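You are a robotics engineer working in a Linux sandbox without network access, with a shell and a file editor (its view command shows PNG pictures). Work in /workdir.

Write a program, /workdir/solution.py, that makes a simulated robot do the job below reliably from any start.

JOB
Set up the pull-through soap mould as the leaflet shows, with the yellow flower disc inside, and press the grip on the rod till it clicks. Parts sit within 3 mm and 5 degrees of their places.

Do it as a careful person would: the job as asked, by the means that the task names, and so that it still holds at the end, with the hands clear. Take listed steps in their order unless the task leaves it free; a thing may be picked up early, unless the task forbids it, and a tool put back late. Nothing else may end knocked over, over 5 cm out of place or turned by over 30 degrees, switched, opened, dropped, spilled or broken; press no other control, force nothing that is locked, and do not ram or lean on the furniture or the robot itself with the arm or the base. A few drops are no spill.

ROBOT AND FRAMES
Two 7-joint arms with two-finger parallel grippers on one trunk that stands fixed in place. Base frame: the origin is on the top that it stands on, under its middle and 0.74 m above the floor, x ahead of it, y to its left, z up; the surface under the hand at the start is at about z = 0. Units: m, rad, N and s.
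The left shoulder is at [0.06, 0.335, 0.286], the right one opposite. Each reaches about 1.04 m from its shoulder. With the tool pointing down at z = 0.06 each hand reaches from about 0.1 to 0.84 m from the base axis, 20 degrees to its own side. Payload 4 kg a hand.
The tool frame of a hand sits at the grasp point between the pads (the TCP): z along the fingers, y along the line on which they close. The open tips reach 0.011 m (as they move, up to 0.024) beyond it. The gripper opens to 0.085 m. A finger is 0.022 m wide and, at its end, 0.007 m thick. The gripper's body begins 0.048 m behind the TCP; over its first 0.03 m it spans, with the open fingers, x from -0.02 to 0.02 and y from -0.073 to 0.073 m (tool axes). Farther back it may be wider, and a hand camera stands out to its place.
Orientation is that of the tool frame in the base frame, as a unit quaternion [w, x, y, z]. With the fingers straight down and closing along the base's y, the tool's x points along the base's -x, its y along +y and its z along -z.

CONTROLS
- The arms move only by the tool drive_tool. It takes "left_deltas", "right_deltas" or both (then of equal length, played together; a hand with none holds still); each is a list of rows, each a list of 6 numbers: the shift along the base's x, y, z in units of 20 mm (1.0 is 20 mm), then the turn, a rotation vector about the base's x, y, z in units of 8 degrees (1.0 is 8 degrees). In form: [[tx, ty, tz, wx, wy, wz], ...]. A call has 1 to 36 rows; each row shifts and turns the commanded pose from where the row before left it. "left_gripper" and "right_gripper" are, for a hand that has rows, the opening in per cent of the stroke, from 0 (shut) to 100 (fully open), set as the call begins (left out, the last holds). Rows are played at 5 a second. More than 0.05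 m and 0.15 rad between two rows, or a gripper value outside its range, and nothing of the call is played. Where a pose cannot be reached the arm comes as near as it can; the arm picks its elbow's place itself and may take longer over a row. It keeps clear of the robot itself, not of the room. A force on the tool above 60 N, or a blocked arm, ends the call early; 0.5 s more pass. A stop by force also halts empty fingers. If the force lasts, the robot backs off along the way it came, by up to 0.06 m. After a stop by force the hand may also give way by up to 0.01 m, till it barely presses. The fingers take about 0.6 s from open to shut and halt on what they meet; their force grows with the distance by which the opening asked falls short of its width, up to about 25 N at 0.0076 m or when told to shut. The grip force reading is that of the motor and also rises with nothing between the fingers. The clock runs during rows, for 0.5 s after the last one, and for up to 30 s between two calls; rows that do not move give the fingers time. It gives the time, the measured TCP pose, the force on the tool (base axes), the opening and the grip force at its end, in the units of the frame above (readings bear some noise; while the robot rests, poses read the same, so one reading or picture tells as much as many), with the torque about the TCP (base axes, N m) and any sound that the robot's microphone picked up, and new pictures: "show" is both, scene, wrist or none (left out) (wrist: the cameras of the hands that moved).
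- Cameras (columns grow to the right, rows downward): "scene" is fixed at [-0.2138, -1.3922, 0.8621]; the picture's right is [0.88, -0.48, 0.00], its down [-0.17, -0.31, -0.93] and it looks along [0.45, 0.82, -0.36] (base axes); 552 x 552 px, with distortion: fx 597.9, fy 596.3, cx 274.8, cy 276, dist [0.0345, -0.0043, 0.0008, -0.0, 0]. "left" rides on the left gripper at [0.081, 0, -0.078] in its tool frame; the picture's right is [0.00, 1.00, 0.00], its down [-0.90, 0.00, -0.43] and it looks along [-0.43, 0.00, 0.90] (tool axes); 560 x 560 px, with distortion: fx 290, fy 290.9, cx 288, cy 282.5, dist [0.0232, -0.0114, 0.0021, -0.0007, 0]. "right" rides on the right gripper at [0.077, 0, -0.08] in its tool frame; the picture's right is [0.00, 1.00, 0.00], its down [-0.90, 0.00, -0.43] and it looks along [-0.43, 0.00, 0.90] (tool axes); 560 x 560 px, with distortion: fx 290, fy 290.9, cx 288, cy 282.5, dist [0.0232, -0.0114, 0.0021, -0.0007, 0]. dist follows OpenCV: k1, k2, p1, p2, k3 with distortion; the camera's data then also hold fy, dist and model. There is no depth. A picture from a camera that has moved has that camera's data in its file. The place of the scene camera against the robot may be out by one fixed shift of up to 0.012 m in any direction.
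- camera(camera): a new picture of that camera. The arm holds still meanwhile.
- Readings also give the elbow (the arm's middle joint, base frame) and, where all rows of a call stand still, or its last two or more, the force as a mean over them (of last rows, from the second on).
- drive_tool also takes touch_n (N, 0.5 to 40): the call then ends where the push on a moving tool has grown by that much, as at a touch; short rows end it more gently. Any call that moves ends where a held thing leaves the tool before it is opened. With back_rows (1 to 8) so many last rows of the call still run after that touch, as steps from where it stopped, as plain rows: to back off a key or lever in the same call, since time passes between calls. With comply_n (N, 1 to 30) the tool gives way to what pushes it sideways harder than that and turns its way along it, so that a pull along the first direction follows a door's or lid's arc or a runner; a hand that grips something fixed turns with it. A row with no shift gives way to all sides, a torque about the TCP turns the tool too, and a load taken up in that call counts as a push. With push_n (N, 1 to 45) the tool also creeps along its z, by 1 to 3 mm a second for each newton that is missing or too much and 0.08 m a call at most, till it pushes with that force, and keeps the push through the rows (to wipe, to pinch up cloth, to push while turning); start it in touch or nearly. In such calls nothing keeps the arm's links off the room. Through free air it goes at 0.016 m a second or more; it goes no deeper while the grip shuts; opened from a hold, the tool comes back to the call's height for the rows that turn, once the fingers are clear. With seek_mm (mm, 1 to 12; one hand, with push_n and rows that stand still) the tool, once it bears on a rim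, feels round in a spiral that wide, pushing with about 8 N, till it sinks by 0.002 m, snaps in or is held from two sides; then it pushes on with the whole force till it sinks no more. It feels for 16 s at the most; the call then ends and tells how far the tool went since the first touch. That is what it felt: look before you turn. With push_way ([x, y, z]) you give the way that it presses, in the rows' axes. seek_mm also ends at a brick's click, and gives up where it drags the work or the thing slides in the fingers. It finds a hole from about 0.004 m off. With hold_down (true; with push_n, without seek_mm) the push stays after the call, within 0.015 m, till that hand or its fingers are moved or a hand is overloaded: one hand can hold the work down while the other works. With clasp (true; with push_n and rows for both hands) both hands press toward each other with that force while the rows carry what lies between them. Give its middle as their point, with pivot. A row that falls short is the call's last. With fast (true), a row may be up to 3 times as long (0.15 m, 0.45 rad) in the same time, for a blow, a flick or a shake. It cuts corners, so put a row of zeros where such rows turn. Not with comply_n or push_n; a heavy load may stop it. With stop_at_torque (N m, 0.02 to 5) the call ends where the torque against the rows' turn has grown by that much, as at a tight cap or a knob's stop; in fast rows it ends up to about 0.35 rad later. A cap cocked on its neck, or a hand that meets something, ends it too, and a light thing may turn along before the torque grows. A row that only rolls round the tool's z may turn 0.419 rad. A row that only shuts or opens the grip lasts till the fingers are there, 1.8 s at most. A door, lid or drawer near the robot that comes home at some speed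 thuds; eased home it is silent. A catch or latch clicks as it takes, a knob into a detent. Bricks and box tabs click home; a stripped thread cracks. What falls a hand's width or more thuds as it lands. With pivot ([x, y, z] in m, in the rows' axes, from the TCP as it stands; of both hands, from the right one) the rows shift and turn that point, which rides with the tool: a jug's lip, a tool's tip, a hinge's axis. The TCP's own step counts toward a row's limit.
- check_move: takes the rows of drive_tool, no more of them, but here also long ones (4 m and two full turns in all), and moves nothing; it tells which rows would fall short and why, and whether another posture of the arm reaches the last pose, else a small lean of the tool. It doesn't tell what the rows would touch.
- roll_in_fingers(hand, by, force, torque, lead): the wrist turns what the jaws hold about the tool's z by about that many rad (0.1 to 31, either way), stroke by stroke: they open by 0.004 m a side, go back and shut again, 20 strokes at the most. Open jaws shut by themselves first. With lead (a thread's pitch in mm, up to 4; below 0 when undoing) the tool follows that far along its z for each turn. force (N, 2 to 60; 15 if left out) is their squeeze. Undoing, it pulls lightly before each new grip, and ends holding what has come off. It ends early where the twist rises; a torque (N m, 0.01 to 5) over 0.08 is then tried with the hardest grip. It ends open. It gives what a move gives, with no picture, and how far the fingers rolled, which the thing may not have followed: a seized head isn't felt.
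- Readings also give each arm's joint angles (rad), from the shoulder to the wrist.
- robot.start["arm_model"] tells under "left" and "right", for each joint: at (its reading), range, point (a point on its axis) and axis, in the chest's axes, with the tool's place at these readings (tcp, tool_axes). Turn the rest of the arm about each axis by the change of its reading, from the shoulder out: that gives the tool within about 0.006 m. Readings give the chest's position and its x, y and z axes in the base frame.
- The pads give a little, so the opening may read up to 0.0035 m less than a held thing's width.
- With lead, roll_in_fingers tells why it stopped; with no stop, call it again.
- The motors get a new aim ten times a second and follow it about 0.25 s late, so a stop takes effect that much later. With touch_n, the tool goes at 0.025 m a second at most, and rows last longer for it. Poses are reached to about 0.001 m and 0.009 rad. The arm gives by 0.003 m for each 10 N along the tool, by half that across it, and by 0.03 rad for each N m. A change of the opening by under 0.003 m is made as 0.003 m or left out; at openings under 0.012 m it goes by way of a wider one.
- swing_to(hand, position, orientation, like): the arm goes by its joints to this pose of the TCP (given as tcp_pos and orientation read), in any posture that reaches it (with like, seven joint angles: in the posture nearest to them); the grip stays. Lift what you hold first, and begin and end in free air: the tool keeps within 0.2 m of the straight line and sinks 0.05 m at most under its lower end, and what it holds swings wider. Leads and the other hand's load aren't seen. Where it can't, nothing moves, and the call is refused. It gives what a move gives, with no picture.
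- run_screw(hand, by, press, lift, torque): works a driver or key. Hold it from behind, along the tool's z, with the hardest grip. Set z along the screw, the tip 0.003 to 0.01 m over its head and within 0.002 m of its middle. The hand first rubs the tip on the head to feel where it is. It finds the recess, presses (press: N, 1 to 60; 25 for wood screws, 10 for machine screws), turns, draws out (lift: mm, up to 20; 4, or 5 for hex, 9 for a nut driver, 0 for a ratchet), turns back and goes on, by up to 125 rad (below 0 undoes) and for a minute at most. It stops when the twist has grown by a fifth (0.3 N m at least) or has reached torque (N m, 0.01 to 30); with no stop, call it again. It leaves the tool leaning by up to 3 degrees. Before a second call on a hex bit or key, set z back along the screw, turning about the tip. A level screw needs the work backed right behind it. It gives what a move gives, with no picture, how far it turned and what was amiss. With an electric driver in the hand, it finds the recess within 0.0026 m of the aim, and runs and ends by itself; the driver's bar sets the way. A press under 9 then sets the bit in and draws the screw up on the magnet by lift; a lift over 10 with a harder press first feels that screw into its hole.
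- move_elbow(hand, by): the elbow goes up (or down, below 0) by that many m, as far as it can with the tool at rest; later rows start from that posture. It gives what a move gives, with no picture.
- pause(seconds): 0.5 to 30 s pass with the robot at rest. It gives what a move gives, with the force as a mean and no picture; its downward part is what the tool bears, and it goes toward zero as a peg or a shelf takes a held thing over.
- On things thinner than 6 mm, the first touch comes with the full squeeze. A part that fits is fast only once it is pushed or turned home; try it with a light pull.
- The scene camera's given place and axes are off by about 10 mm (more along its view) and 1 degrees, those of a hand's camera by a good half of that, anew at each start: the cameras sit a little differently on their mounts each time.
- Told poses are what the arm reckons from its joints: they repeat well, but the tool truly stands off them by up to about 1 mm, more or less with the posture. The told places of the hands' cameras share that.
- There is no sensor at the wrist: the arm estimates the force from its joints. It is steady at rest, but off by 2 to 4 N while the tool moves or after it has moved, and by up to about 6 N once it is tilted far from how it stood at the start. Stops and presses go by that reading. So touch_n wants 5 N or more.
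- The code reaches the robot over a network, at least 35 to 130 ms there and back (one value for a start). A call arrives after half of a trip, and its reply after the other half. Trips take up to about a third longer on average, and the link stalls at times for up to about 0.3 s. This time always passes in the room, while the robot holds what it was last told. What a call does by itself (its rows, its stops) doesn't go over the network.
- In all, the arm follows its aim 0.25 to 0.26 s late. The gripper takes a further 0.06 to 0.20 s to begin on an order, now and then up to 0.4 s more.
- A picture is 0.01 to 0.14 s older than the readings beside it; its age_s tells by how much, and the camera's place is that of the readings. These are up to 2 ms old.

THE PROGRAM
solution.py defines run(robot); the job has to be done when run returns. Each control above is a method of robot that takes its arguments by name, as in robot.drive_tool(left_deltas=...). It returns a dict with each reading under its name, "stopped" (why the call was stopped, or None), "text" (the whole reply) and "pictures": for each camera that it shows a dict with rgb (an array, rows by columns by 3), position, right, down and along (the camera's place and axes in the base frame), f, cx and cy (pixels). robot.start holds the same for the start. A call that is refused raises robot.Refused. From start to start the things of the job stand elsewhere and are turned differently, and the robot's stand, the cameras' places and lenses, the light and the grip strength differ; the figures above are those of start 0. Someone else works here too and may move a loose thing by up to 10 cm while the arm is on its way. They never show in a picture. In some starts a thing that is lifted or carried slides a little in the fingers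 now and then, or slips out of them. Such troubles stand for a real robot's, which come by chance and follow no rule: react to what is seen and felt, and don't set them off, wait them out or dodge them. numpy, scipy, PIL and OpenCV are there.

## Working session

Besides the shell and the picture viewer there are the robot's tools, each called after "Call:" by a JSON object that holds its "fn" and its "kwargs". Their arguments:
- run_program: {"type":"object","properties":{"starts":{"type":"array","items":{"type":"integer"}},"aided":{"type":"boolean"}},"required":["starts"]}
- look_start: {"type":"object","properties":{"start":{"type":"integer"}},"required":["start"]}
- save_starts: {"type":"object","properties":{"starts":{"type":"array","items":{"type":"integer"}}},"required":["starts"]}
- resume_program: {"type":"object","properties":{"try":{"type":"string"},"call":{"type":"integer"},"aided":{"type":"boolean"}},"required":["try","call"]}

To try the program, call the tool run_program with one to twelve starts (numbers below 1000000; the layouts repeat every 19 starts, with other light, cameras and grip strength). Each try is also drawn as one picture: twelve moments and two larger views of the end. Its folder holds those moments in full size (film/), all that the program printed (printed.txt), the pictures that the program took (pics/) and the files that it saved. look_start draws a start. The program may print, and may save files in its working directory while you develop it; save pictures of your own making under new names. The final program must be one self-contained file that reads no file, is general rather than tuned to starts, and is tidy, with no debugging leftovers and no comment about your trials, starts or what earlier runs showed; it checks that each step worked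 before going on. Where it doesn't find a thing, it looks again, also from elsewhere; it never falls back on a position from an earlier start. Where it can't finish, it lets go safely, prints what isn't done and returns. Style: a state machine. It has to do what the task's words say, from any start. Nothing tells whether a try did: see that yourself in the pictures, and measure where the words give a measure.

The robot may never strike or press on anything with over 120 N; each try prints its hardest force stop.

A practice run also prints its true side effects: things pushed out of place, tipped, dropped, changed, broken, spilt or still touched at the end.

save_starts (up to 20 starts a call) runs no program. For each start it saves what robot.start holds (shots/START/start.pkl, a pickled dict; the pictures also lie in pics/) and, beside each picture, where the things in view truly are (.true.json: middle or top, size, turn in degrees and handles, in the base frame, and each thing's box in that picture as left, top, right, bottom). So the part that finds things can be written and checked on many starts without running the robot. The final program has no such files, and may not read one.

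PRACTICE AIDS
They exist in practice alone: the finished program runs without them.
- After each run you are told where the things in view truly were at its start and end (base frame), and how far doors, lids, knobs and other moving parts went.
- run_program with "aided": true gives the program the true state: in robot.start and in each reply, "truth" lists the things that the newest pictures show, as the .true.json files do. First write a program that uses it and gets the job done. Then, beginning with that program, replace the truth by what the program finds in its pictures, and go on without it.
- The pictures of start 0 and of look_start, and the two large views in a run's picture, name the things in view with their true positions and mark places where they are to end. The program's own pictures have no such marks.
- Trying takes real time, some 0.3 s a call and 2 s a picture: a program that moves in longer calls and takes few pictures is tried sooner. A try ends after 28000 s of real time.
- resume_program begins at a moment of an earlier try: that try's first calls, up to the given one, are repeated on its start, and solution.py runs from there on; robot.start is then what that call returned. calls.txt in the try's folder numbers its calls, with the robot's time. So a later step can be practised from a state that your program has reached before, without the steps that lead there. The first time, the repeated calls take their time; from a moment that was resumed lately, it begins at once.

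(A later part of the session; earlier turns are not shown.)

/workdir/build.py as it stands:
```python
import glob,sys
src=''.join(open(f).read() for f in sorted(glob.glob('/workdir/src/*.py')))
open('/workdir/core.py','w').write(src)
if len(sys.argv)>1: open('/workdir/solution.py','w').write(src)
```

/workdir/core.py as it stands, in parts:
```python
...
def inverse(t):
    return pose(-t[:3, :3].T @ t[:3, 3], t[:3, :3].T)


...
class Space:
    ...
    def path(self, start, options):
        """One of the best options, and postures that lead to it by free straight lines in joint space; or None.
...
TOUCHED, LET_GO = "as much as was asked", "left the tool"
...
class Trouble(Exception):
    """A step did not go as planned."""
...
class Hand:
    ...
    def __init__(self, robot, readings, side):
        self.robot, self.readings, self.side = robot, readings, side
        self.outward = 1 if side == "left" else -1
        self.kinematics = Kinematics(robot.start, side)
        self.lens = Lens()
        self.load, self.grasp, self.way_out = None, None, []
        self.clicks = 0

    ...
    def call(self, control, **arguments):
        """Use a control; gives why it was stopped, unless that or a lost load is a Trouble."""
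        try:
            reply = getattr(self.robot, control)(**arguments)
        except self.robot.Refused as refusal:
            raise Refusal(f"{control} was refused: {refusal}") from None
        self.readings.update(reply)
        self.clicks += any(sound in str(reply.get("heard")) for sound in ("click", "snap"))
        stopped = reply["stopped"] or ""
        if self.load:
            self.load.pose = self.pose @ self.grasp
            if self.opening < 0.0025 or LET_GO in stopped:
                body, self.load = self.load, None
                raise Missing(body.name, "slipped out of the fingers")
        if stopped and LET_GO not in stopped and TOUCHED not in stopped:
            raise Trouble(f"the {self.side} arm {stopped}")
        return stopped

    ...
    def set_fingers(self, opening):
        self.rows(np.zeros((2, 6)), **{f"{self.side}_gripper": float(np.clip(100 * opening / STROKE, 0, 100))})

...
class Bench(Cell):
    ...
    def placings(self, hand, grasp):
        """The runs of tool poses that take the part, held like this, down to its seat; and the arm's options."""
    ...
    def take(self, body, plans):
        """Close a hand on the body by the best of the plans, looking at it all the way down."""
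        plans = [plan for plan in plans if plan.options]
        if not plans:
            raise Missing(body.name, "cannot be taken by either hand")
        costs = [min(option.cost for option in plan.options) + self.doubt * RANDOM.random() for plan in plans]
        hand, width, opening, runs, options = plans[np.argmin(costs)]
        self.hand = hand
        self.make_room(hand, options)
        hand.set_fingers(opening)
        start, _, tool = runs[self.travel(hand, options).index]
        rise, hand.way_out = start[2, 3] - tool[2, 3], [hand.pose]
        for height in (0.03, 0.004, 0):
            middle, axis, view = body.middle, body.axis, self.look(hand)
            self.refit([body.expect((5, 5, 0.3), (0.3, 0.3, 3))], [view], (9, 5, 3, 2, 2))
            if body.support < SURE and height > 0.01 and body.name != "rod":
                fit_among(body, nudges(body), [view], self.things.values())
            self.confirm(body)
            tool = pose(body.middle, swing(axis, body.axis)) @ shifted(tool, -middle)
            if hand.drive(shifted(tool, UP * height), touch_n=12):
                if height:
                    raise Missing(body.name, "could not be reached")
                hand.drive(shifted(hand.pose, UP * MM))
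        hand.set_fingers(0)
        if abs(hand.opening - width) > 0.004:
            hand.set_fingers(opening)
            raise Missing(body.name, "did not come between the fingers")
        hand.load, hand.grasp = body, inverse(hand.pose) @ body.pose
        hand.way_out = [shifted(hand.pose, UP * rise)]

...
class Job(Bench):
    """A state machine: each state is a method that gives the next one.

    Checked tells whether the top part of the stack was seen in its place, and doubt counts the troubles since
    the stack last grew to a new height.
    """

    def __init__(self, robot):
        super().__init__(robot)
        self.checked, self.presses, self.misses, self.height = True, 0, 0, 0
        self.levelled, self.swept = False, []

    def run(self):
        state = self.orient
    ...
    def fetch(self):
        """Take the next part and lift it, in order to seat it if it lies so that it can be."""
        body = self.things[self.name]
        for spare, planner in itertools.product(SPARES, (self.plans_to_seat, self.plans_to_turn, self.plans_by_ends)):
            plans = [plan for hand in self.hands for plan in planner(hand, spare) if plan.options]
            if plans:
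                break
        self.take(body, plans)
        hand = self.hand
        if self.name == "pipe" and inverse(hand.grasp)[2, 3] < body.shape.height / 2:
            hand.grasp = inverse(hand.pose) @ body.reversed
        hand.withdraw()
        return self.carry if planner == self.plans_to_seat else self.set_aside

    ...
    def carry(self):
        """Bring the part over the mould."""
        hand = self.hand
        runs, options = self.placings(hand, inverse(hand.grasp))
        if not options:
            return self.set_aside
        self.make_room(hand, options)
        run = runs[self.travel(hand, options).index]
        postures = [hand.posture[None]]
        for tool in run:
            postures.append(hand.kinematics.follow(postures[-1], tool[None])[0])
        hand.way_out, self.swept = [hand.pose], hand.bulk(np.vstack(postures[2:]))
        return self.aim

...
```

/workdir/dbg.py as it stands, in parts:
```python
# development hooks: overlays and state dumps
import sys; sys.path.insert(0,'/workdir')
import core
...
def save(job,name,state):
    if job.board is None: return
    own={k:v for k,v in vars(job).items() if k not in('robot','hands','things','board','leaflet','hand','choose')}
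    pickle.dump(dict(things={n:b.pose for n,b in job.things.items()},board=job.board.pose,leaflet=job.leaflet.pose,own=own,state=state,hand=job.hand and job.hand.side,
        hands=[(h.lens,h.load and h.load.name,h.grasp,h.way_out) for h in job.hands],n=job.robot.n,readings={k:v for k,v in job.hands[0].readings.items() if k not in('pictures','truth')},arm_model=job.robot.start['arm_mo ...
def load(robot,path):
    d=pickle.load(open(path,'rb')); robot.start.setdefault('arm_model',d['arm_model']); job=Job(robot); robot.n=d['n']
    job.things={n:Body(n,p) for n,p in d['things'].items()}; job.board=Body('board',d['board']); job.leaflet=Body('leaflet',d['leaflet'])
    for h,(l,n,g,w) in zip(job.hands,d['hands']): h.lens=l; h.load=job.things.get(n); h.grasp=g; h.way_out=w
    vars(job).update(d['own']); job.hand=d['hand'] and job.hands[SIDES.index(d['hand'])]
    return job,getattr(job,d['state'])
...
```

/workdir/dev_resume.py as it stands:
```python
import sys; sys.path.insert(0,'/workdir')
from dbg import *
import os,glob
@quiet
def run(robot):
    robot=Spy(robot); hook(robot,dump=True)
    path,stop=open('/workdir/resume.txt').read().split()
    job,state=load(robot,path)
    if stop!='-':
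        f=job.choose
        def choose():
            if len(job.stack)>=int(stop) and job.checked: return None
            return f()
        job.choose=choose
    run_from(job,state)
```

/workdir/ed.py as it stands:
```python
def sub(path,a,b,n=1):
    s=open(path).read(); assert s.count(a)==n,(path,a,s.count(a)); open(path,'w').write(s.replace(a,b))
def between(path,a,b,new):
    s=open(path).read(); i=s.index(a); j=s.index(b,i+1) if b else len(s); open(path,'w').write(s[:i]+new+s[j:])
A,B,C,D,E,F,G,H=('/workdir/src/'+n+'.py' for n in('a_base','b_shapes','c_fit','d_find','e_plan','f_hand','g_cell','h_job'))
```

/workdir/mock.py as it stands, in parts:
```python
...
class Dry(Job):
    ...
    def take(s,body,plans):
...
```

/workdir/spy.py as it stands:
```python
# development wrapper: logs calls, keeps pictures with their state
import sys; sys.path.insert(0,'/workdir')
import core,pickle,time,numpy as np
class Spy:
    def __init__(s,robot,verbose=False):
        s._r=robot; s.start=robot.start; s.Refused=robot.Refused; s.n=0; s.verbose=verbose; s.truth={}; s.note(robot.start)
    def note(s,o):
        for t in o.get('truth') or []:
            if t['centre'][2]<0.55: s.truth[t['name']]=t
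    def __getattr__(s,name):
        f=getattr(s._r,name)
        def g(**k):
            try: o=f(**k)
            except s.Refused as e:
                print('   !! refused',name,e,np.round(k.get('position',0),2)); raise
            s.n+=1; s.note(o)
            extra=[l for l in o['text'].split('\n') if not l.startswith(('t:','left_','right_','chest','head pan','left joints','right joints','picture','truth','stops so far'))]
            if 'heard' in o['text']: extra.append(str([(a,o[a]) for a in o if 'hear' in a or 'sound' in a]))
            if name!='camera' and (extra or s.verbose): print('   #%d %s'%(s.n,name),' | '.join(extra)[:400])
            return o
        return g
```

```bash
cd /workdir && cp -r src src_032 && cat > /tmp/e.py <<'EOF'
import sys; sys.path.insert(0,'/workdir')
from ed import *
sub(F,'''        self.load, self.grasp, self.way_out = None, None, []
''','''        self.load, self.grasp, self.width, self.way_out = None, None, 0, []
''')
sub(F,'''        """Use a control; gives why it was stopped, unless that or a lost load is a Trouble."""
''','''        """Use a control; gives why it was stopped, unless that or a lost load is a Trouble.

        Fingers that have lost their load may have shut on the standing rod, so they are opened again at once.
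        """
''')
sub(F,'''            if self.opening < 0.0025 or LET_GO in stopped:
                body, self.load = self.load, None
''','''            if self.opening < min(self.width - 0.0035, 0.008) or LET_GO in stopped:
                body, self.load = self.load, None
                self.set_fingers(self.width + 0.004)
''')
sub(H,'''        hand.load, hand.grasp = body, inverse(hand.pose) @ body.pose
''','''        hand.load, hand.grasp, hand.width = body, inverse(hand.pose) @ body.pose, width
''')
sub(H,'''    Checked tells whether the top part of the stack was seen in its place, and doubt counts the troubles since
    the stack last grew to a new height.
''','''    Checked tells whether the top part of the stack was seen in its place, attempts counts the trips to the mould
    with one grasp, and doubt the troubles since the stack last grew to a new height.
''')
sub(H,'''        self.checked, self.presses, self.misses, self.height = True, 0, 0, 0
''','''        self.checked, self.attempts, self.presses, self.misses, self.height = True, 0, 0, 0, 0
''')
sub(H,'''        self.take(body, plans)
        hand = self.hand
''','''        self.take(body, plans)
        hand, self.attempts = self.hand, 0
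''')
sub(H,'''        """Bring the part over the mould."""
        hand = self.hand
        runs, options = self.placings(hand, inverse(hand.grasp))
        if not options:
''','''        """Bring the part over the mould, unless this grasp will not do."""
        hand = self.hand
        runs, options = self.placings(hand, inverse(hand.grasp))
        self.attempts += 1
        if not options or self.attempts > 3:
''')
EOF
python3 /tmp/e.py && python3 build.py && sed -i "s/h.grasp=g; h.way_out=w/h.grasp=g; h.way_out=w; h.width=PARTS[n].holds[0][0] if n in PARTS else 0.014/" dbg.py && grep -n "width" dbg.py mock.py fuzz.py | head; cat mock.py | head -80
```

```text
dbg.py:8:np.set_printoptions(suppress=True,linewidth=200)
dbg.py:58:    for h,(l,n,g,w) in zip(job.hands,d['hands']): h.lens=l; h.load=job.things.get(n); h.grasp=g; h.way_out=w; h.width=PARTS[n].holds[0][0] if n in PARTS else 0.014
mock.py:6:np.set_printoptions(suppress=True,linewidth=200,precision=3)
mock.py:11:        s.k={h:Kinematics(s.start,h) for h in SIDES}; s.q={h:np.array(s.start[h+'_joint angles']) for h in SIDES}; s.o={h:0.085 for h in SIDES}; s.width=0.02; s.job=None; s.worst=[]
mock.py:26:            if h+'_gripper' in k: s.o[h]=k[h+'_gripper']*0.00085 or s.width
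mock.py:54:                if o>0: s.robot.width=next(p.width for p in plans if p.opening==o)
mock.py:59:            s.robot.width=0
# kinematic stand-in for the robot: exercises the planning without pictures
import sys; sys.path.insert(0,'/workdir')
import core,pickle,json,time,functools
from core import *
from dv import NAMES
np.set_printoptions(suppress=True,linewidth=200,precision=3)
class Mock:
    class Refused(Exception): pass
    def __init__(s,layout):
        s.start=pickle.load(open('/workdir/shots/%d/start.pkl'%layout,'rb')); s.n=0; s.t=0
        s.k={h:Kinematics(s.start,h) for h in SIDES}; s.q={h:np.array(s.start[h+'_joint angles']) for h in SIDES}; s.o={h:0.085 for h in SIDES}; s.width=0.02; s.job=None; s.worst=[]
        s.start.update(s.reply())
    def tool(s,h): return s.k[h].forward(s.q[h][None])[0][0]
    def reply(s,stopped=None):
        d={'stopped':stopped,'text':'','t':s.t}; s.n+=1
        for h in SIDES:
            t=s.tool(h); d[h+'_tcp_pos']=t[:3,3]; d[h+'_orientation']=np.roll(Rotation.from_matrix(t[:3,:3]).as_quat(),1); d[h+'_joint angles']=s.q[h]; d[h+'_opening']=s.o[h]; d[h+'_force']=np.zeros(3); d[h+'_torque']=np.zeros(3)
        return d
    def swing_to(s,hand,position,orientation,like):
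        s.t+=1.5+np.abs(s.q[hand]-like).max(); s.q[hand]=np.array(like); return s.reply()
    def pause(s,seconds): s.t+=seconds; return s.reply()
    def drive_tool(s,**k):
        for h in SIDES:
            if h+'_deltas' not in k: continue
            t=s.tool(h)
            if h+'_gripper' in k: s.o[h]=k[h+'_gripper']*0.00085 or s.width
            for r in k[h+'_deltas']:
                t=pose(t[:3,3]+np.array(r[:3])*0.02,rotation(np.radians(8*np.array(r[3:])))@t[:3,:3]); q,ok=s.k[h].follow(s.q[h][None],t[None]); s.q[h]=q[0]; s.t+=0.2
                if not ok[0] or s.k[h].slack(q[0])<0: print('   !! out of range',h,q[0]); break
        s.t+=0.6
        return s.reply()
REFS={int(r['path'].split('start')[1].split('/')[0])%19:r for r in pickle.load(open('/workdir/refs.pkl','rb'))}
def fake_among(body,trials,views,others): body.pose=trials[0]; body.support=1
core.fit_among=fake_among
class Dry(Job):
    def __init__(s,layout):
        super().__init__(Mock(layout)); s.layout=layout; s.poses=dict(REFS[layout]['poses']); s.robot.job=s
        for t in json.load(open('/workdir/shots/%d/pics/000_scene.true.json'%layout))['things']:
            n=NAMES.get(t['name'])
            if n=='pipe' and t['tilt']>45:
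                R=about('z',t['yaw'])@about('y',90); s.poses[n]=pose(np.array(t['centre'])-R[:,2]*0.06,R)
    def find_sheets(s):
        s.board,s.leaflet=(Body(n,s.poses[n]) for n in('board','leaflet'))
        for h in s.hands: h.drive(shifted(h.pose,[-0.05,0,0]),pace=0.02)
        return True
    def calibrate(s,views): s.things={n:Body(n,s.poses[n]) for n in THINGS}; s.lost=[]
    def look(s,hand): return None
    def refit(s,bodies,views,*a):
        for b in bodies: b.support=1
    def review(s,*a): pass
    def take(s,body,plans):
        for h in s.hands:
            def sf(o,h=h):
                if o>0: s.robot.width=next(p.width for p in plans if p.opening==o)
                Hand.set_fingers(h,o)
            h.set_fingers=sf
        try: return super().take(body,plans)
        finally:
            s.robot.width=0
            for h in s.hands: del h.set_fingers
    def forget(s,name):
        if name in s.things: s.poses[name]=s.things[name].pose
        super().forget(name)
    def look_for(s,name):
        b=Body(name,s.poses[name]); t=b.tilt; rests=0
        rest={'disc':0 if t<80 else 135 if t<160 else 180,'collar':0 if t<78 else 90 if t<110 else 180,'cap':0 if t<60 else 90 if t<115 else 180,'spout':0 if t<12 else 63 if t<130 else 180,'grip':0 if t<30 else 82 if t<140 else 180}.get(name,90)
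        s.things[name]=s.lay(name,b.middle,bearing(b.axis),rest); print('   settled',name,round(t),'->',rest,b.middle); return []
    def lay(s,name,xy,yaw,tilt):
        b=Body(name,pose(axes=about('z',yaw)@about('y',tilt)))
        inside=(s.board.shape.plate[1,:2]-np.abs(apply(inverse(s.board.pose),np.r_[xy[:2],0])[:2])).min()
        b.pose=shifted(b.pose,np.r_[xy[:2]-b.middle[:2],BOARD_TOP*(inside>0)-b.lowest]); return b
_path=Space.path
def checked_path(self,start,options):
    r=_path(self,start,options)
    if r:
        q=np.vstack([np.linspace(a,b,30) for a,b in zip(r[1],r[1][1:])]); m=self.rooms(q); k=m.min(axis=0).argmin()
        if m.min()<0.0: print('tight %.0f mm obstacle %d/%d at %d/%d'%(m.min()*1000,k%(len(self.obstacles)+2),len(self.obstacles),m[:,k].argmin(),len(q)))
    return r
Space.path=checked_path
def timed(job,verbose=True):
```

```bash
cd /workdir && cp dev_resume.py solution.py && echo "/workdir/runs/032_start82/s0136.pkl 3" > resume.txt
```

```text
(no output)
```

Call:
{"fn": "resume_program", "kwargs": {"try": "032_start82", "call": 136, "aided": true}}

```text
start 82: the program crashed; ended at 282 s after 0 calls; force stops 0; side effects: wj column flower is still touched; picture: runs/034_start82/film.png
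truly, at the start (base frame, m): column mould foot middle [0.269, 0.071, 0.028], turned -90.0 degrees; mould end cap middle [0.401, 0.208, 0.023], turned -143.0 degrees; pull rod middle [0.424, -0.106, 0.032], turned 0.0 degrees; flower pattern disc middle [0.2, 0.282, 0.018], turned 12.0 degrees; mould pipe middle [0.371, 0.313, 0.069], turned 61.0 degrees; guide collar middle [0.224, -0.034, 0.018], turned 112.0 degrees; pouring spout middle [0.356, -0.158, 0.033], turned 7.0 degrees; rod grip middle [0.354, -0.017, 0.022], turned 89.0 degrees; wheel pattern disc middle [0.283, 0.318, 0.018], turned -90.0 degrees; star pattern disc middle [0.283, 0.174, 0.018], turned -90.0 degrees; leaflet middle [0.58, 0.085, 0.133], turned -90.0 degrees; column mould kit board middle [0.329, 0.071, 0.018], turned -90.0 degrees; leaflet middle [0.556, 0.085, 0.773], turned 90.0 degrees
truly, at the end (base frame, m): column mould foot middle [0.269, 0.071, 0.028], turned -90.0 degrees; mould end cap middle [0.269, 0.071, 0.049], turned 158.0 degrees; pull rod middle [0.269, 0.071, 0.132], turned -164.0 degrees; flower pattern disc middle [0.268, 0.071, 0.235], turned 3.0 degrees; mould pipe middle [0.371, 0.313, 0.069], turned 61.0 degrees; guide collar middle [0.223, -0.034, 0.018], turned 112.0 degrees; pouring spout middle [0.356, -0.159, 0.033], turned 7.0 degrees; rod grip middle [0.353, -0.018, 0.022], turned 89.0 degrees; column mould kit board middle [0.329, 0.071, 0.018], turned -90.0 degrees; star pattern disc middle [0.283, 0.174, 0.018], turned -90.0 degrees; wheel pattern disc middle [0.283, 0.318, 0.018], turned -90.0 degrees; leaflet middle [0.58, 0.085, 0.133], turned -90.0 degrees
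Traceback (most recent call last):
  File "/workdir/dbg.py", line 66, in g
    try: f(robot)
         ~^^^^^^^
  File "solution.py", line 15, in run
    run_from(job,state)
    ~~~~~~~~^^^^^^^^^^^
  File "/workdir/dbg.py", line 71, in run_from
    job.orient=lambda: state; job.run()
                              ~~~~~~~^^
  File "/workdir/core.py", line 1802, in run
    state = state()
  File "/workdir/dbg.py", line 39, in g
    save(self,'s%04d'%robot.n,f.__name__)
    ~~~~^^^^^^^^^^^^^^^^^^^^^^^^^^^^^^^^^
  File "/workdir/dbg.py", line 53, in save
    pickle.dump(dict(things={n:b.pose for n,b in job.things.items()},board=job.board.pose,leaflet=job.leaflet.pose,own=own,state=state,hand=job.hand and job.hand.side,
    ~~~~~~~~~~~^^^^^^^^^^^^^^^^^^^^^^^^^^^^^^^^^^^^^^^^^^^^^^^^^^^^^^^^^^^^^^^^^^^^^^^^^^^^^^^^^^^^^^^^^^^^^^^^^^^^^^^^^^^^^^^^^^^^^^^^^^^^^^^^^^^^^^^^^^^^^^^^^^^^^^^^
AttributeError: Can't get local object 'run_from.<locals>.<lambda>'
```

```bash
cd /workdir && sed -i "s/'hand','choose')}/'hand','choose','orient')}/" dbg.py && grep -c "'orient')}" dbg.py
```

```text
1
```

Call:
{"fn": "resume_program", "kwargs": {"try": "032_start82", "call": 136, "aided": true}}

```text
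start 82: the program ran to its end; ended at 316 s after 14 calls; force stops 0; side effects: none; picture: runs/035_start82/film.png
truly, at the start (base frame, m): column mould foot middle [0.269, 0.071, 0.028], turned -90.0 degrees; mould end cap middle [0.401, 0.208, 0.023], turned -143.0 degrees; pull rod middle [0.424, -0.106, 0.032], turned 0.0 degrees; flower pattern disc middle [0.2, 0.282, 0.018], turned 12.0 degrees; mould pipe middle [0.371, 0.313, 0.069], turned 61.0 degrees; guide collar middle [0.224, -0.034, 0.018], turned 112.0 degrees; pouring spout middle [0.356, -0.158, 0.033], turned 7.0 degrees; rod grip middle [0.354, -0.017, 0.022], turned 89.0 degrees; wheel pattern disc middle [0.283, 0.318, 0.018], turned -90.0 degrees; star pattern disc middle [0.283, 0.174, 0.018], turned -90.0 degrees; leaflet middle [0.58, 0.085, 0.133], turned -90.0 degrees; column mould kit board middle [0.329, 0.071, 0.018], turned -90.0 degrees; leaflet middle [0.556, 0.085, 0.773], turned 90.0 degrees
truly, at the end (base frame, m): column mould foot middle [0.269, 0.071, 0.028], turned -90.0 degrees; mould end cap middle [0.269, 0.071, 0.049], turned 158.0 degrees; pull rod middle [0.27, 0.071, 0.132], turned -165.0 degrees; flower pattern disc middle [0.269, 0.071, 0.051], turned 9.0 degrees; mould pipe middle [0.371, 0.313, 0.069], turned 61.0 degrees; guide collar middle [0.223, -0.034, 0.018], turned 112.0 degrees; pouring spout middle [0.356, -0.159, 0.033], turned 7.0 degrees; rod grip middle [0.353, -0.018, 0.022], turned 89.0 degrees; star pattern disc middle [0.283, 0.174, 0.018], turned -90.0 degrees; column mould kit board middle [0.329, 0.071, 0.018], turned -90.0 degrees; wheel pattern disc middle [0.283, 0.318, 0.018], turned -90.0 degrees
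seat (disc): the disc slipped out of the fingers
```

```bash
cd /workdir && python3 build.py 1 && wc solution.py && python3 -m pyflakes solution.py 2>&1 | head; grep -n "open(\|truth\|pickle\|import " solution.py
```

```text
  2059  12245 102498 solution.py
python3.13: No module named pyflakes
7:import collections
8:import contextlib
9:import copy
10:import itertools
12:import cv2
13:import numpy as np
14:from scipy.optimize import minimize
15:from scipy.spatial.transform import Rotation
```

Call:
{"fn": "run_program", "kwargs": {"starts": [100,101,102,103,104,105,106,107,108,109]}}

```text
start 100: the program ran to its end; ended at 860 s after 433 calls; force stops 0; side effects: none; picture: runs/036_start100/film.png
truly, at the start (base frame, m): column mould foot middle [0.27, 0.085, 0.028], turned -90.0 degrees; mould end cap middle [0.36, -0.05, 0.023], turned -52.0 degrees; pull rod middle [0.424, -0.093, 0.032], turned 0.0 degrees; flower pattern disc middle [0.428, 0.364, 0.018], turned -159.0 degrees; mould pipe middle [0.353, 0.307, 0.069], turned 63.0 degrees; guide collar middle [0.203, -0.021, 0.018], turned 3.0 degrees; pouring spout middle [0.362, -0.158, 0.033], turned 78.0 degrees; rod grip middle [0.448, 0.107, 0.022], turned 45.0 degrees; leaflet middle [0.578, 0.084, 0.133], turned -90.0 degrees; column mould kit board middle [0.33, 0.085, 0.018], turned -90.0 degrees; wheel pattern disc middle [0.285, 0.332, 0.018], turned -90.0 degrees; leaflet middle [0.556, 0.085, 0.773], turned 90.0 degrees
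truly, at the end (base frame, m): column mould foot middle [0.27, 0.085, 0.028], turned -90.0 degrees; mould end cap middle [0.271, 0.086, 0.049], turned -98.0 degrees; pull rod middle [0.271, 0.086, 0.132], turned 150.0 degrees; mould pipe middle [0.271, 0.086, 0.103], turned 62.0 degrees; guide collar middle [0.271, 0.085, 0.159], turned 152.0 degrees; pouring spout middle [0.271, 0.085, 0.177], turned -132.0 degrees; rod grip middle [0.271, 0.086, 0.226], turned 120.0 degrees; wheel pattern disc middle [0.285, 0.332, 0.018], turned -90.0 degrees; star pattern disc middle [0.285, 0.188, 0.018], turned -90.0 degrees
seat (disc): the disc slipped out of the fingers
The mould is set up.

start 101: the program ran to its end; ended at 764 s after 381 calls; force stops 0; side effects: none; picture: runs/036_start101/film.png
truly, at the start (base frame, m): column mould foot middle [0.269, 0.071, 0.028], turned -90.0 degrees; mould end cap middle [0.401, 0.208, 0.023], turned -143.0 degrees; pull rod middle [0.424, -0.106, 0.032], turned 0.0 degrees; flower pattern disc middle [0.2, 0.282, 0.018], turned 12.0 degrees; mould pipe middle [0.371, 0.312, 0.069], turned 61.0 degrees; guide collar middle [0.224, -0.034, 0.018], turned 112.0 degrees; pouring spout middle [0.356, -0.159, 0.033], turned 7.0 degrees; rod grip middle [0.354, -0.018, 0.022], turned 89.0 degrees; star pattern disc middle [0.284, 0.174, 0.018], turned -90.0 degrees; column mould kit board middle [0.329, 0.071, 0.018], turned -90.0 degrees; leaflet middle [0.58, 0.085, 0.133], turned -90.0 degrees; wheel pattern disc middle [0.283, 0.318, 0.018], turned -90.0 degrees; leaflet middle [0.556, 0.085, 0.773], turned 90.0 degrees
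truly, at the end (base frame, m): column mould foot middle [0.269, 0.071, 0.028], turned -90.0 degrees; mould end cap middle [0.269, 0.071, 0.049], turned 96.0 degrees; pull rod middle [0.27, 0.071, 0.132], turned 164.0 degrees; mould pipe middle [0.269, 0.071, 0.103], turned 60.0 degrees; guide collar middle [0.269, 0.071, 0.159], turned -98.0 degrees; pouring spout middle [0.269, 0.07, 0.177], turned 68.0 degrees; rod grip middle [0.27, 0.071, 0.226], turned 89.0 degrees; wheel pattern disc middle [0.283, 0.318, 0.018], turned -90.0 degrees
seat (rod): the rod caught on the cap
seat (rod): the rod caught on the cap
The mould is set up.

start 102: the program ran to its end; ended at 787 s after 378 calls; force stops 0; side effects: none; picture: runs/036_start102/film.png
truly, at the start (base frame, m): column mould foot middle [0.27, 0.135, 0.028], turned -90.0 degrees; mould end cap middle [0.378, 0.182, 0.023], turned 180.0 degrees; pull rod middle [0.424, -0.043, 0.032], turned 0.0 degrees; flower pattern disc middle [0.219, 0.281, 0.018], turned 100.0 degrees; mould pipe middle [0.361, 0.371, 0.069], turned -109.0 degrees; guide collar middle [0.201, 0.018, 0.018], turned -70.0 degrees; pouring spout middle [0.312, -0.132, 0.033], turned 105.0 degrees; rod grip middle [0.371, 0.099, 0.022], turned 149.0 degrees; star pattern disc middle [0.285, 0.238, 0.018], turned -90.0 degrees; leaflet middle [0.58, 0.135, 0.133], turned -90.0 degrees; wheel pattern disc middle [0.285, 0.382, 0.018], turned -90.0 degrees; column mould kit board middle [0.33, 0.135, 0.018], turned -90.0 degrees
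truly, at the end (base frame, m): column mould foot middle [0.27, 0.135, 0.028], turned -90.0 degrees; mould end cap middle [0.27, 0.135, 0.049], turned 89.0 degrees; pull rod middle [0.27, 0.136, 0.132], turned 124.0 degrees; mould pipe middle [0.271, 0.135, 0.103], turned -94.0 degrees; guide collar middle [0.27, 0.135, 0.159], turned 5.0 degrees; pouring spout middle [0.271, 0.135, 0.177], turned 119.0 degrees; rod grip middle [0.27, 0.136, 0.226], turned 137.0 degrees; wheel pattern disc middle [0.285, 0.382, 0.018], turned -90.0 degrees; star pattern disc middle [0.285, 0.238, 0.018], turned -90.0 degrees
fetch (cap): the cap slipped out of the fingers
The mould is set up.

start 103: the program ran to its end; ended at 927 s after 420 calls; force stops 0; side effects: none; picture: runs/036_start103/film.png
truly, at the start (base frame, m): column mould foot middle [0.211, 0.061, 0.027], turned -102.0 degrees; mould end cap middle [0.389, 0.265, 0.023], turned 69.0 degrees; pull rod middle [0.42, -0.064, 0.032], turned 0.0 degrees; flower pattern disc middle [0.191, 0.285, 0.017], turned -115.0 degrees; mould pipe middle [0.477, 0.485, 0.025], turned -24.0 degrees; guide collar middle [0.356, -0.157, 0.018], turned 177.0 degrees; pouring spout middle [0.206, -0.066, 0.033], turned -147.0 degrees; rod grip middle [0.397, 0.126, 0.022], turned 120.0 degrees; wheel pattern disc middle [0.279, 0.361, 0.018], turned -90.0 degrees; leaflet middle [0.573, 0.12, 0.133], turned -89.0 degrees; column mould kit board middle [0.325, 0.114, 0.018], turned -90.0 degrees; star pattern disc middle [0.28, 0.217, 0.018], turned -90.0 degrees
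truly, at the end (base frame, m): column mould foot middle [0.234, 0.059, 0.028], turned -101.0 degrees; mould end cap middle [0.234, 0.06, 0.049], turned 73.0 degrees; pull rod middle [0.235, 0.06, 0.132], turned 141.0 degrees; mould pipe middle [0.235, 0.06, 0.103], turned -101.0 degrees; guide collar middle [0.235, 0.06, 0.159], turned 31.0 degrees; pouring spout middle [0.235, 0.06, 0.177], turned 111.0 degrees; rod grip middle [0.235, 0.06, 0.226], turned -30.0 degrees; wheel pattern disc middle [0.279, 0.361, 0.018], turned -90.0 degrees; star pattern disc middle [0.28, 0.217, 0.018], turned -90.0 degrees
carry (grip): the grip slipped out of the fingers
The mould is set up.

start 104: the program ran to its end; ended at 767 s after 370 calls; force stops 0; side effects: none; picture: runs/036_start104/film.png
truly, at the start (base frame, m): column mould foot middle [0.233, 0.085, 0.028], turned -177.0 degrees; mould end cap middle [0.41, 0.217, 0.023], turned 75.0 degrees; pull rod middle [0.421, -0.1, 0.032], turned 0.0 degrees; flower pattern disc middle [0.333, -0.063, 0.018], turned -31.0 degrees; mould pipe middle [0.364, 0.339, 0.069], turned -25.0 degrees; guide collar middle [0.202, -0.063, 0.018], turned -95.0 degrees; pouring spout middle [0.366, -0.201, 0.033], turned 85.0 degrees; rod grip middle [0.366, 0.057, 0.022], turned -55.0 degrees; wheel pattern disc middle [0.278, 0.324, 0.018], turned -90.0 degrees; star pattern disc middle [0.279, 0.181, 0.018], turned -90.0 degrees; leaflet middle [0.581, 0.067, 0.133], turned -91.0 degrees; column mould kit board middle [0.325, 0.078, 0.018], turned -90.0 degrees; leaflet middle [0.556, 0.085, 0.773], turned 90.0 degrees
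truly, at the end (base frame, m): column mould foot middle [0.233, 0.085, 0.028], turned -177.0 degrees; mould end cap middle [0.233, 0.085, 0.049], turned 48.0 degrees; pull rod middle [0.233, 0.085, 0.132], turned 138.0 degrees; mould pipe middle [0.233, 0.085, 0.103], turned 8.0 degrees; guide collar middle [0.233, 0.086, 0.159], turned -122.0 degrees; pouring spout middle [0.233, 0.086, 0.177], turned 43.0 degrees; rod grip middle [0.233, 0.085, 0.226], turned 7.0 degrees; wheel pattern disc middle [0.278, 0.324, 0.018], turned -90.0 degrees; star pattern disc middle [0.279, 0.181, 0.018], turned -90.0 degrees
fetch (disc): the disc is not where it was
The mould is set up.

start 105: the program ran to its end; ended at 776 s after 366 calls; force stops 0; side effects: none; picture: runs/036_start105/film.png
truly, at the start (base frame, m): column mould foot middle [0.32, 0.07, 0.028], turned 20.0 degrees; mould end cap middle [0.373, 0.189, 0.023], turned -89.0 degrees; pull rod middle [0.422, -0.103, 0.032], turned 1.0 degrees; flower pattern disc middle [0.438, 0.333, 0.018], turned -108.0 degrees; mould pipe middle [0.342, 0.358, 0.069], turned 112.0 degrees; guide collar middle [0.189, 0.036, 0.016], turned -64.0 degrees; pouring spout middle [0.209, -0.099, 0.033], turned -98.0 degrees; rod grip middle [0.355, -0.128, 0.022], turned -68.0 degrees; leaflet middle [0.58, 0.085, 0.133], turned -90.0 degrees; star pattern disc middle [0.278, 0.176, 0.018], turned -89.0 degrees; column mould kit board middle [0.325, 0.073, 0.018], turned -89.0 degrees; wheel pattern disc middle [0.276, 0.32, 0.018], turned -89.0 degrees
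truly, at the end (base frame, m): column mould foot middle [0.32, 0.07, 0.028], turned 20.0 degrees; mould end cap middle [0.32, 0.07, 0.049], turned -69.0 degrees; pull rod middle [0.32, 0.071, 0.132], turned 140.0 degrees; mould pipe middle [0.32, 0.071, 0.103], turned 102.0 degrees; guide collar middle [0.32, 0.071, 0.159], turned 72.0 degrees; pouring spout middle [0.321, 0.071, 0.177], turned 41.0 degrees; rod grip middle [0.32, 0.071, 0.226], turned -124.0 degrees; wheel pattern disc middle [0.276, 0.32, 0.018], turned -89.0 degrees; star pattern disc middle [0.278, 0.176, 0.018], turned -89.0 degrees
fetch (collar): the collar is not where it was
The mould is set up.

start 106: the program ran to its end; ended at 859 s after 398 calls; force stops 0; side effects: none; picture: runs/036_start106/film.png
truly, at the start (base frame, m): column mould foot middle [0.312, 0.065, 0.028], turned 72.0 degrees; mould end cap middle [0.394, 0.24, 0.023], turned 99.0 degrees; pull rod middle [0.424, -0.093, 0.032], turned 0.0 degrees; flower pattern disc middle [0.466, 0.353, 0.016], turned 150.0 degrees; mould pipe middle [0.358, 0.33, 0.069], turned 61.0 degrees; guide collar middle [0.259, -0.062, 0.018], turned 95.0 degrees; pouring spout middle [0.345, -0.156, 0.033], turned -113.0 degrees; rod grip middle [0.352, 0.171, 0.022], turned 134.0 degrees; star pattern disc middle [0.285, 0.188, 0.018], turned -90.0 degrees; leaflet middle [0.582, 0.063, 0.133], turned -92.0 degrees; wheel pattern disc middle [0.285, 0.332, 0.018], turned -90.0 degrees; column mould kit board middle [0.33, 0.085, 0.018], turned -90.0 degrees; leaflet middle [0.556, 0.085, 0.773], turned 90.0 degrees
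truly, at the end (base frame, m): column mould foot middle [0.312, 0.065, 0.028], turned 71.0 degrees; mould end cap middle [0.312, 0.065, 0.049], turned 110.0 degrees; pull rod middle [0.312, 0.065, 0.132], turned 163.0 degrees; mould pipe middle [0.312, 0.065, 0.103], turned 74.0 degrees; guide collar middle [0.313, 0.065, 0.159], turned 166.0 degrees; pouring spout middle [0.313, 0.065, 0.177], turned 87.0 degrees; rod grip middle [0.312, 0.065, 0.226], turned -80.0 degrees; star pattern disc middle [0.285, 0.188, 0.018], turned -90.0 degrees
fetch (spout): the spout is not where it was
fetch (spout): the spout slipped out of the fingers
The mould is set up.

start 107: the program ran to its end; ended at 827 s after 387 calls; force stops 0; side effects: none; picture: runs/036_start107/film.png
truly, at the start (base frame, m): column mould foot middle [0.145, 0.081, 0.026], turned 155.0 degrees; mould end cap middle [0.371, 0.126, 0.023], turned -4.0 degrees; pull rod middle [0.374, -0.093, 0.032], turned 0.0 degrees; flower pattern disc middle [0.258, 0.253, 0.018], turned 178.0 degrees; mould pipe middle [0.161, 0.288, 0.069], turned 166.0 degrees; guide collar middle [0.24, -0.04, 0.018], turned -90.0 degrees; pouring spout middle [0.186, -0.134, 0.033], turned 116.0 degrees; rod grip middle [0.295, -0.013, 0.022], turned 97.0 degrees; leaflet middle [0.53, 0.085, 0.133], turned -90.0 degrees; column mould kit board middle [0.28, 0.085, 0.018], turned -90.0 degrees; star pattern disc middle [0.235, 0.188, 0.018], turned -90.0 degrees; wheel pattern disc middle [0.235, 0.332, 0.018], turned -90.0 degrees
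truly, at the end (base frame, m): column mould foot middle [0.187, 0.084, 0.028], turned 155.0 degrees; mould end cap middle [0.187, 0.085, 0.049], turned 15.0 degrees; pull rod middle [0.188, 0.085, 0.132], turned 155.0 degrees; mould pipe middle [0.187, 0.085, 0.103], turned 171.0 degrees; guide collar middle [0.188, 0.085, 0.159], turned -176.0 degrees; pouring spout middle [0.188, 0.085, 0.177], turned 106.0 degrees; rod grip middle [0.188, 0.085, 0.226], turned -138.0 degrees; wheel pattern disc middle [0.235, 0.332, 0.018], turned -90.0 degrees; star pattern disc middle [0.235, 0.188, 0.018], turned -90.0 degrees
fetch (disc): the disc is not where it was
The mould is set up.

start 108: the program ran to its end; ended at 802 s after 384 calls; force stops 0; side effects: none; picture: runs/036_start108/film.png
truly, at the start (base frame, m): column mould foot middle [0.216, 0.118, 0.027], turned 1.0 degrees; mould end cap middle [0.371, 0.085, 0.023], turned 83.0 degrees; pull rod middle [0.429, -0.041, 0.032], turned 2.0 degrees; flower pattern disc middle [0.442, 0.411, 0.018], turned 162.0 degrees; mould pipe middle [0.359, 0.402, 0.069], turned -48.0 degrees; guide collar middle [0.26, 0.001, 0.018], turned -14.0 degrees; pouring spout middle [0.322, -0.149, 0.033], turned -41.0 degrees; rod grip middle [0.358, 0.161, 0.022], turned 31.0 degrees; wheel pattern disc middle [0.278, 0.38, 0.018], turned -88.0 degrees; star pattern disc middle [0.282, 0.236, 0.018], turned -88.0 degrees; column mould kit board middle [0.33, 0.134, 0.018], turned -88.0 degrees; leaflet middle [0.58, 0.135, 0.133], turned -90.0 degrees
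truly, at the end (base frame, m): column mould foot middle [0.239, 0.117, 0.028], turned 1.0 degrees; mould end cap middle [0.239, 0.118, 0.049], turned 98.0 degrees; pull rod middle [0.24, 0.118, 0.132], turned 156.0 degrees; mould pipe middle [0.239, 0.118, 0.103], turned -16.0 degrees; guide collar middle [0.239, 0.118, 0.159], turned -12.0 degrees; pouring spout middle [0.24, 0.119, 0.177], turned -115.0 degrees; rod grip middle [0.24, 0.118, 0.226], turned -103.0 degrees; wheel pattern disc middle [0.278, 0.38, 0.018], turned -88.0 degrees; star pattern disc middle [0.282, 0.236, 0.018], turned -88.0 degrees
The mould is set up.

start 109: the program ran to its end; ended at 720 s after 349 calls; force stops 0; side effects: none; picture: runs/036_start109/film.png
truly, at the start (base frame, m): column mould foot middle [0.323, 0.167, 0.028], turned 71.0 degrees; mould end cap middle [0.378, 0.313, 0.023], turned 135.0 degrees; pull rod middle [0.418, -0.006, 0.032], turned 0.0 degrees; flower pattern disc middle [0.234, 0.344, 0.018], turned -121.0 degrees; mould pipe middle [0.362, 0.439, 0.069], turned -128.0 degrees; guide collar middle [0.199, -0.003, 0.018], turned 7.0 degrees; pouring spout middle [0.273, -0.086, 0.033], turned -79.0 degrees; rod grip middle [0.432, 0.172, 0.022], turned 136.0 degrees; wheel pattern disc middle [0.275, 0.418, 0.018], turned -90.0 degrees; column mould kit board middle [0.322, 0.171, 0.018], turned -90.0 degrees; leaflet middle [0.58, 0.169, 0.133], turned -91.0 degrees; star pattern disc middle [0.277, 0.274, 0.018], turned -90.0 degrees
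truly, at the end (base frame, m): column mould foot middle [0.323, 0.168, 0.028], turned 71.0 degrees; mould end cap middle [0.323, 0.167, 0.049], turned 102.0 degrees; pull rod middle [0.323, 0.168, 0.132], turned 147.0 degrees; mould pipe middle [0.323, 0.167, 0.103], turned -131.0 degrees; guide collar middle [0.324, 0.167, 0.159], turned 93.0 degrees; pouring spout middle [0.324, 0.167, 0.177], turned -54.0 degrees; rod grip middle [0.323, 0.168, 0.226], turned 162.0 degrees; wheel pattern disc middle [0.275, 0.418, 0.018], turned -90.0 degrees; star pattern disc middle [0.277, 0.274, 0.018], turned -90.0 degrees
The mould is set up.
```

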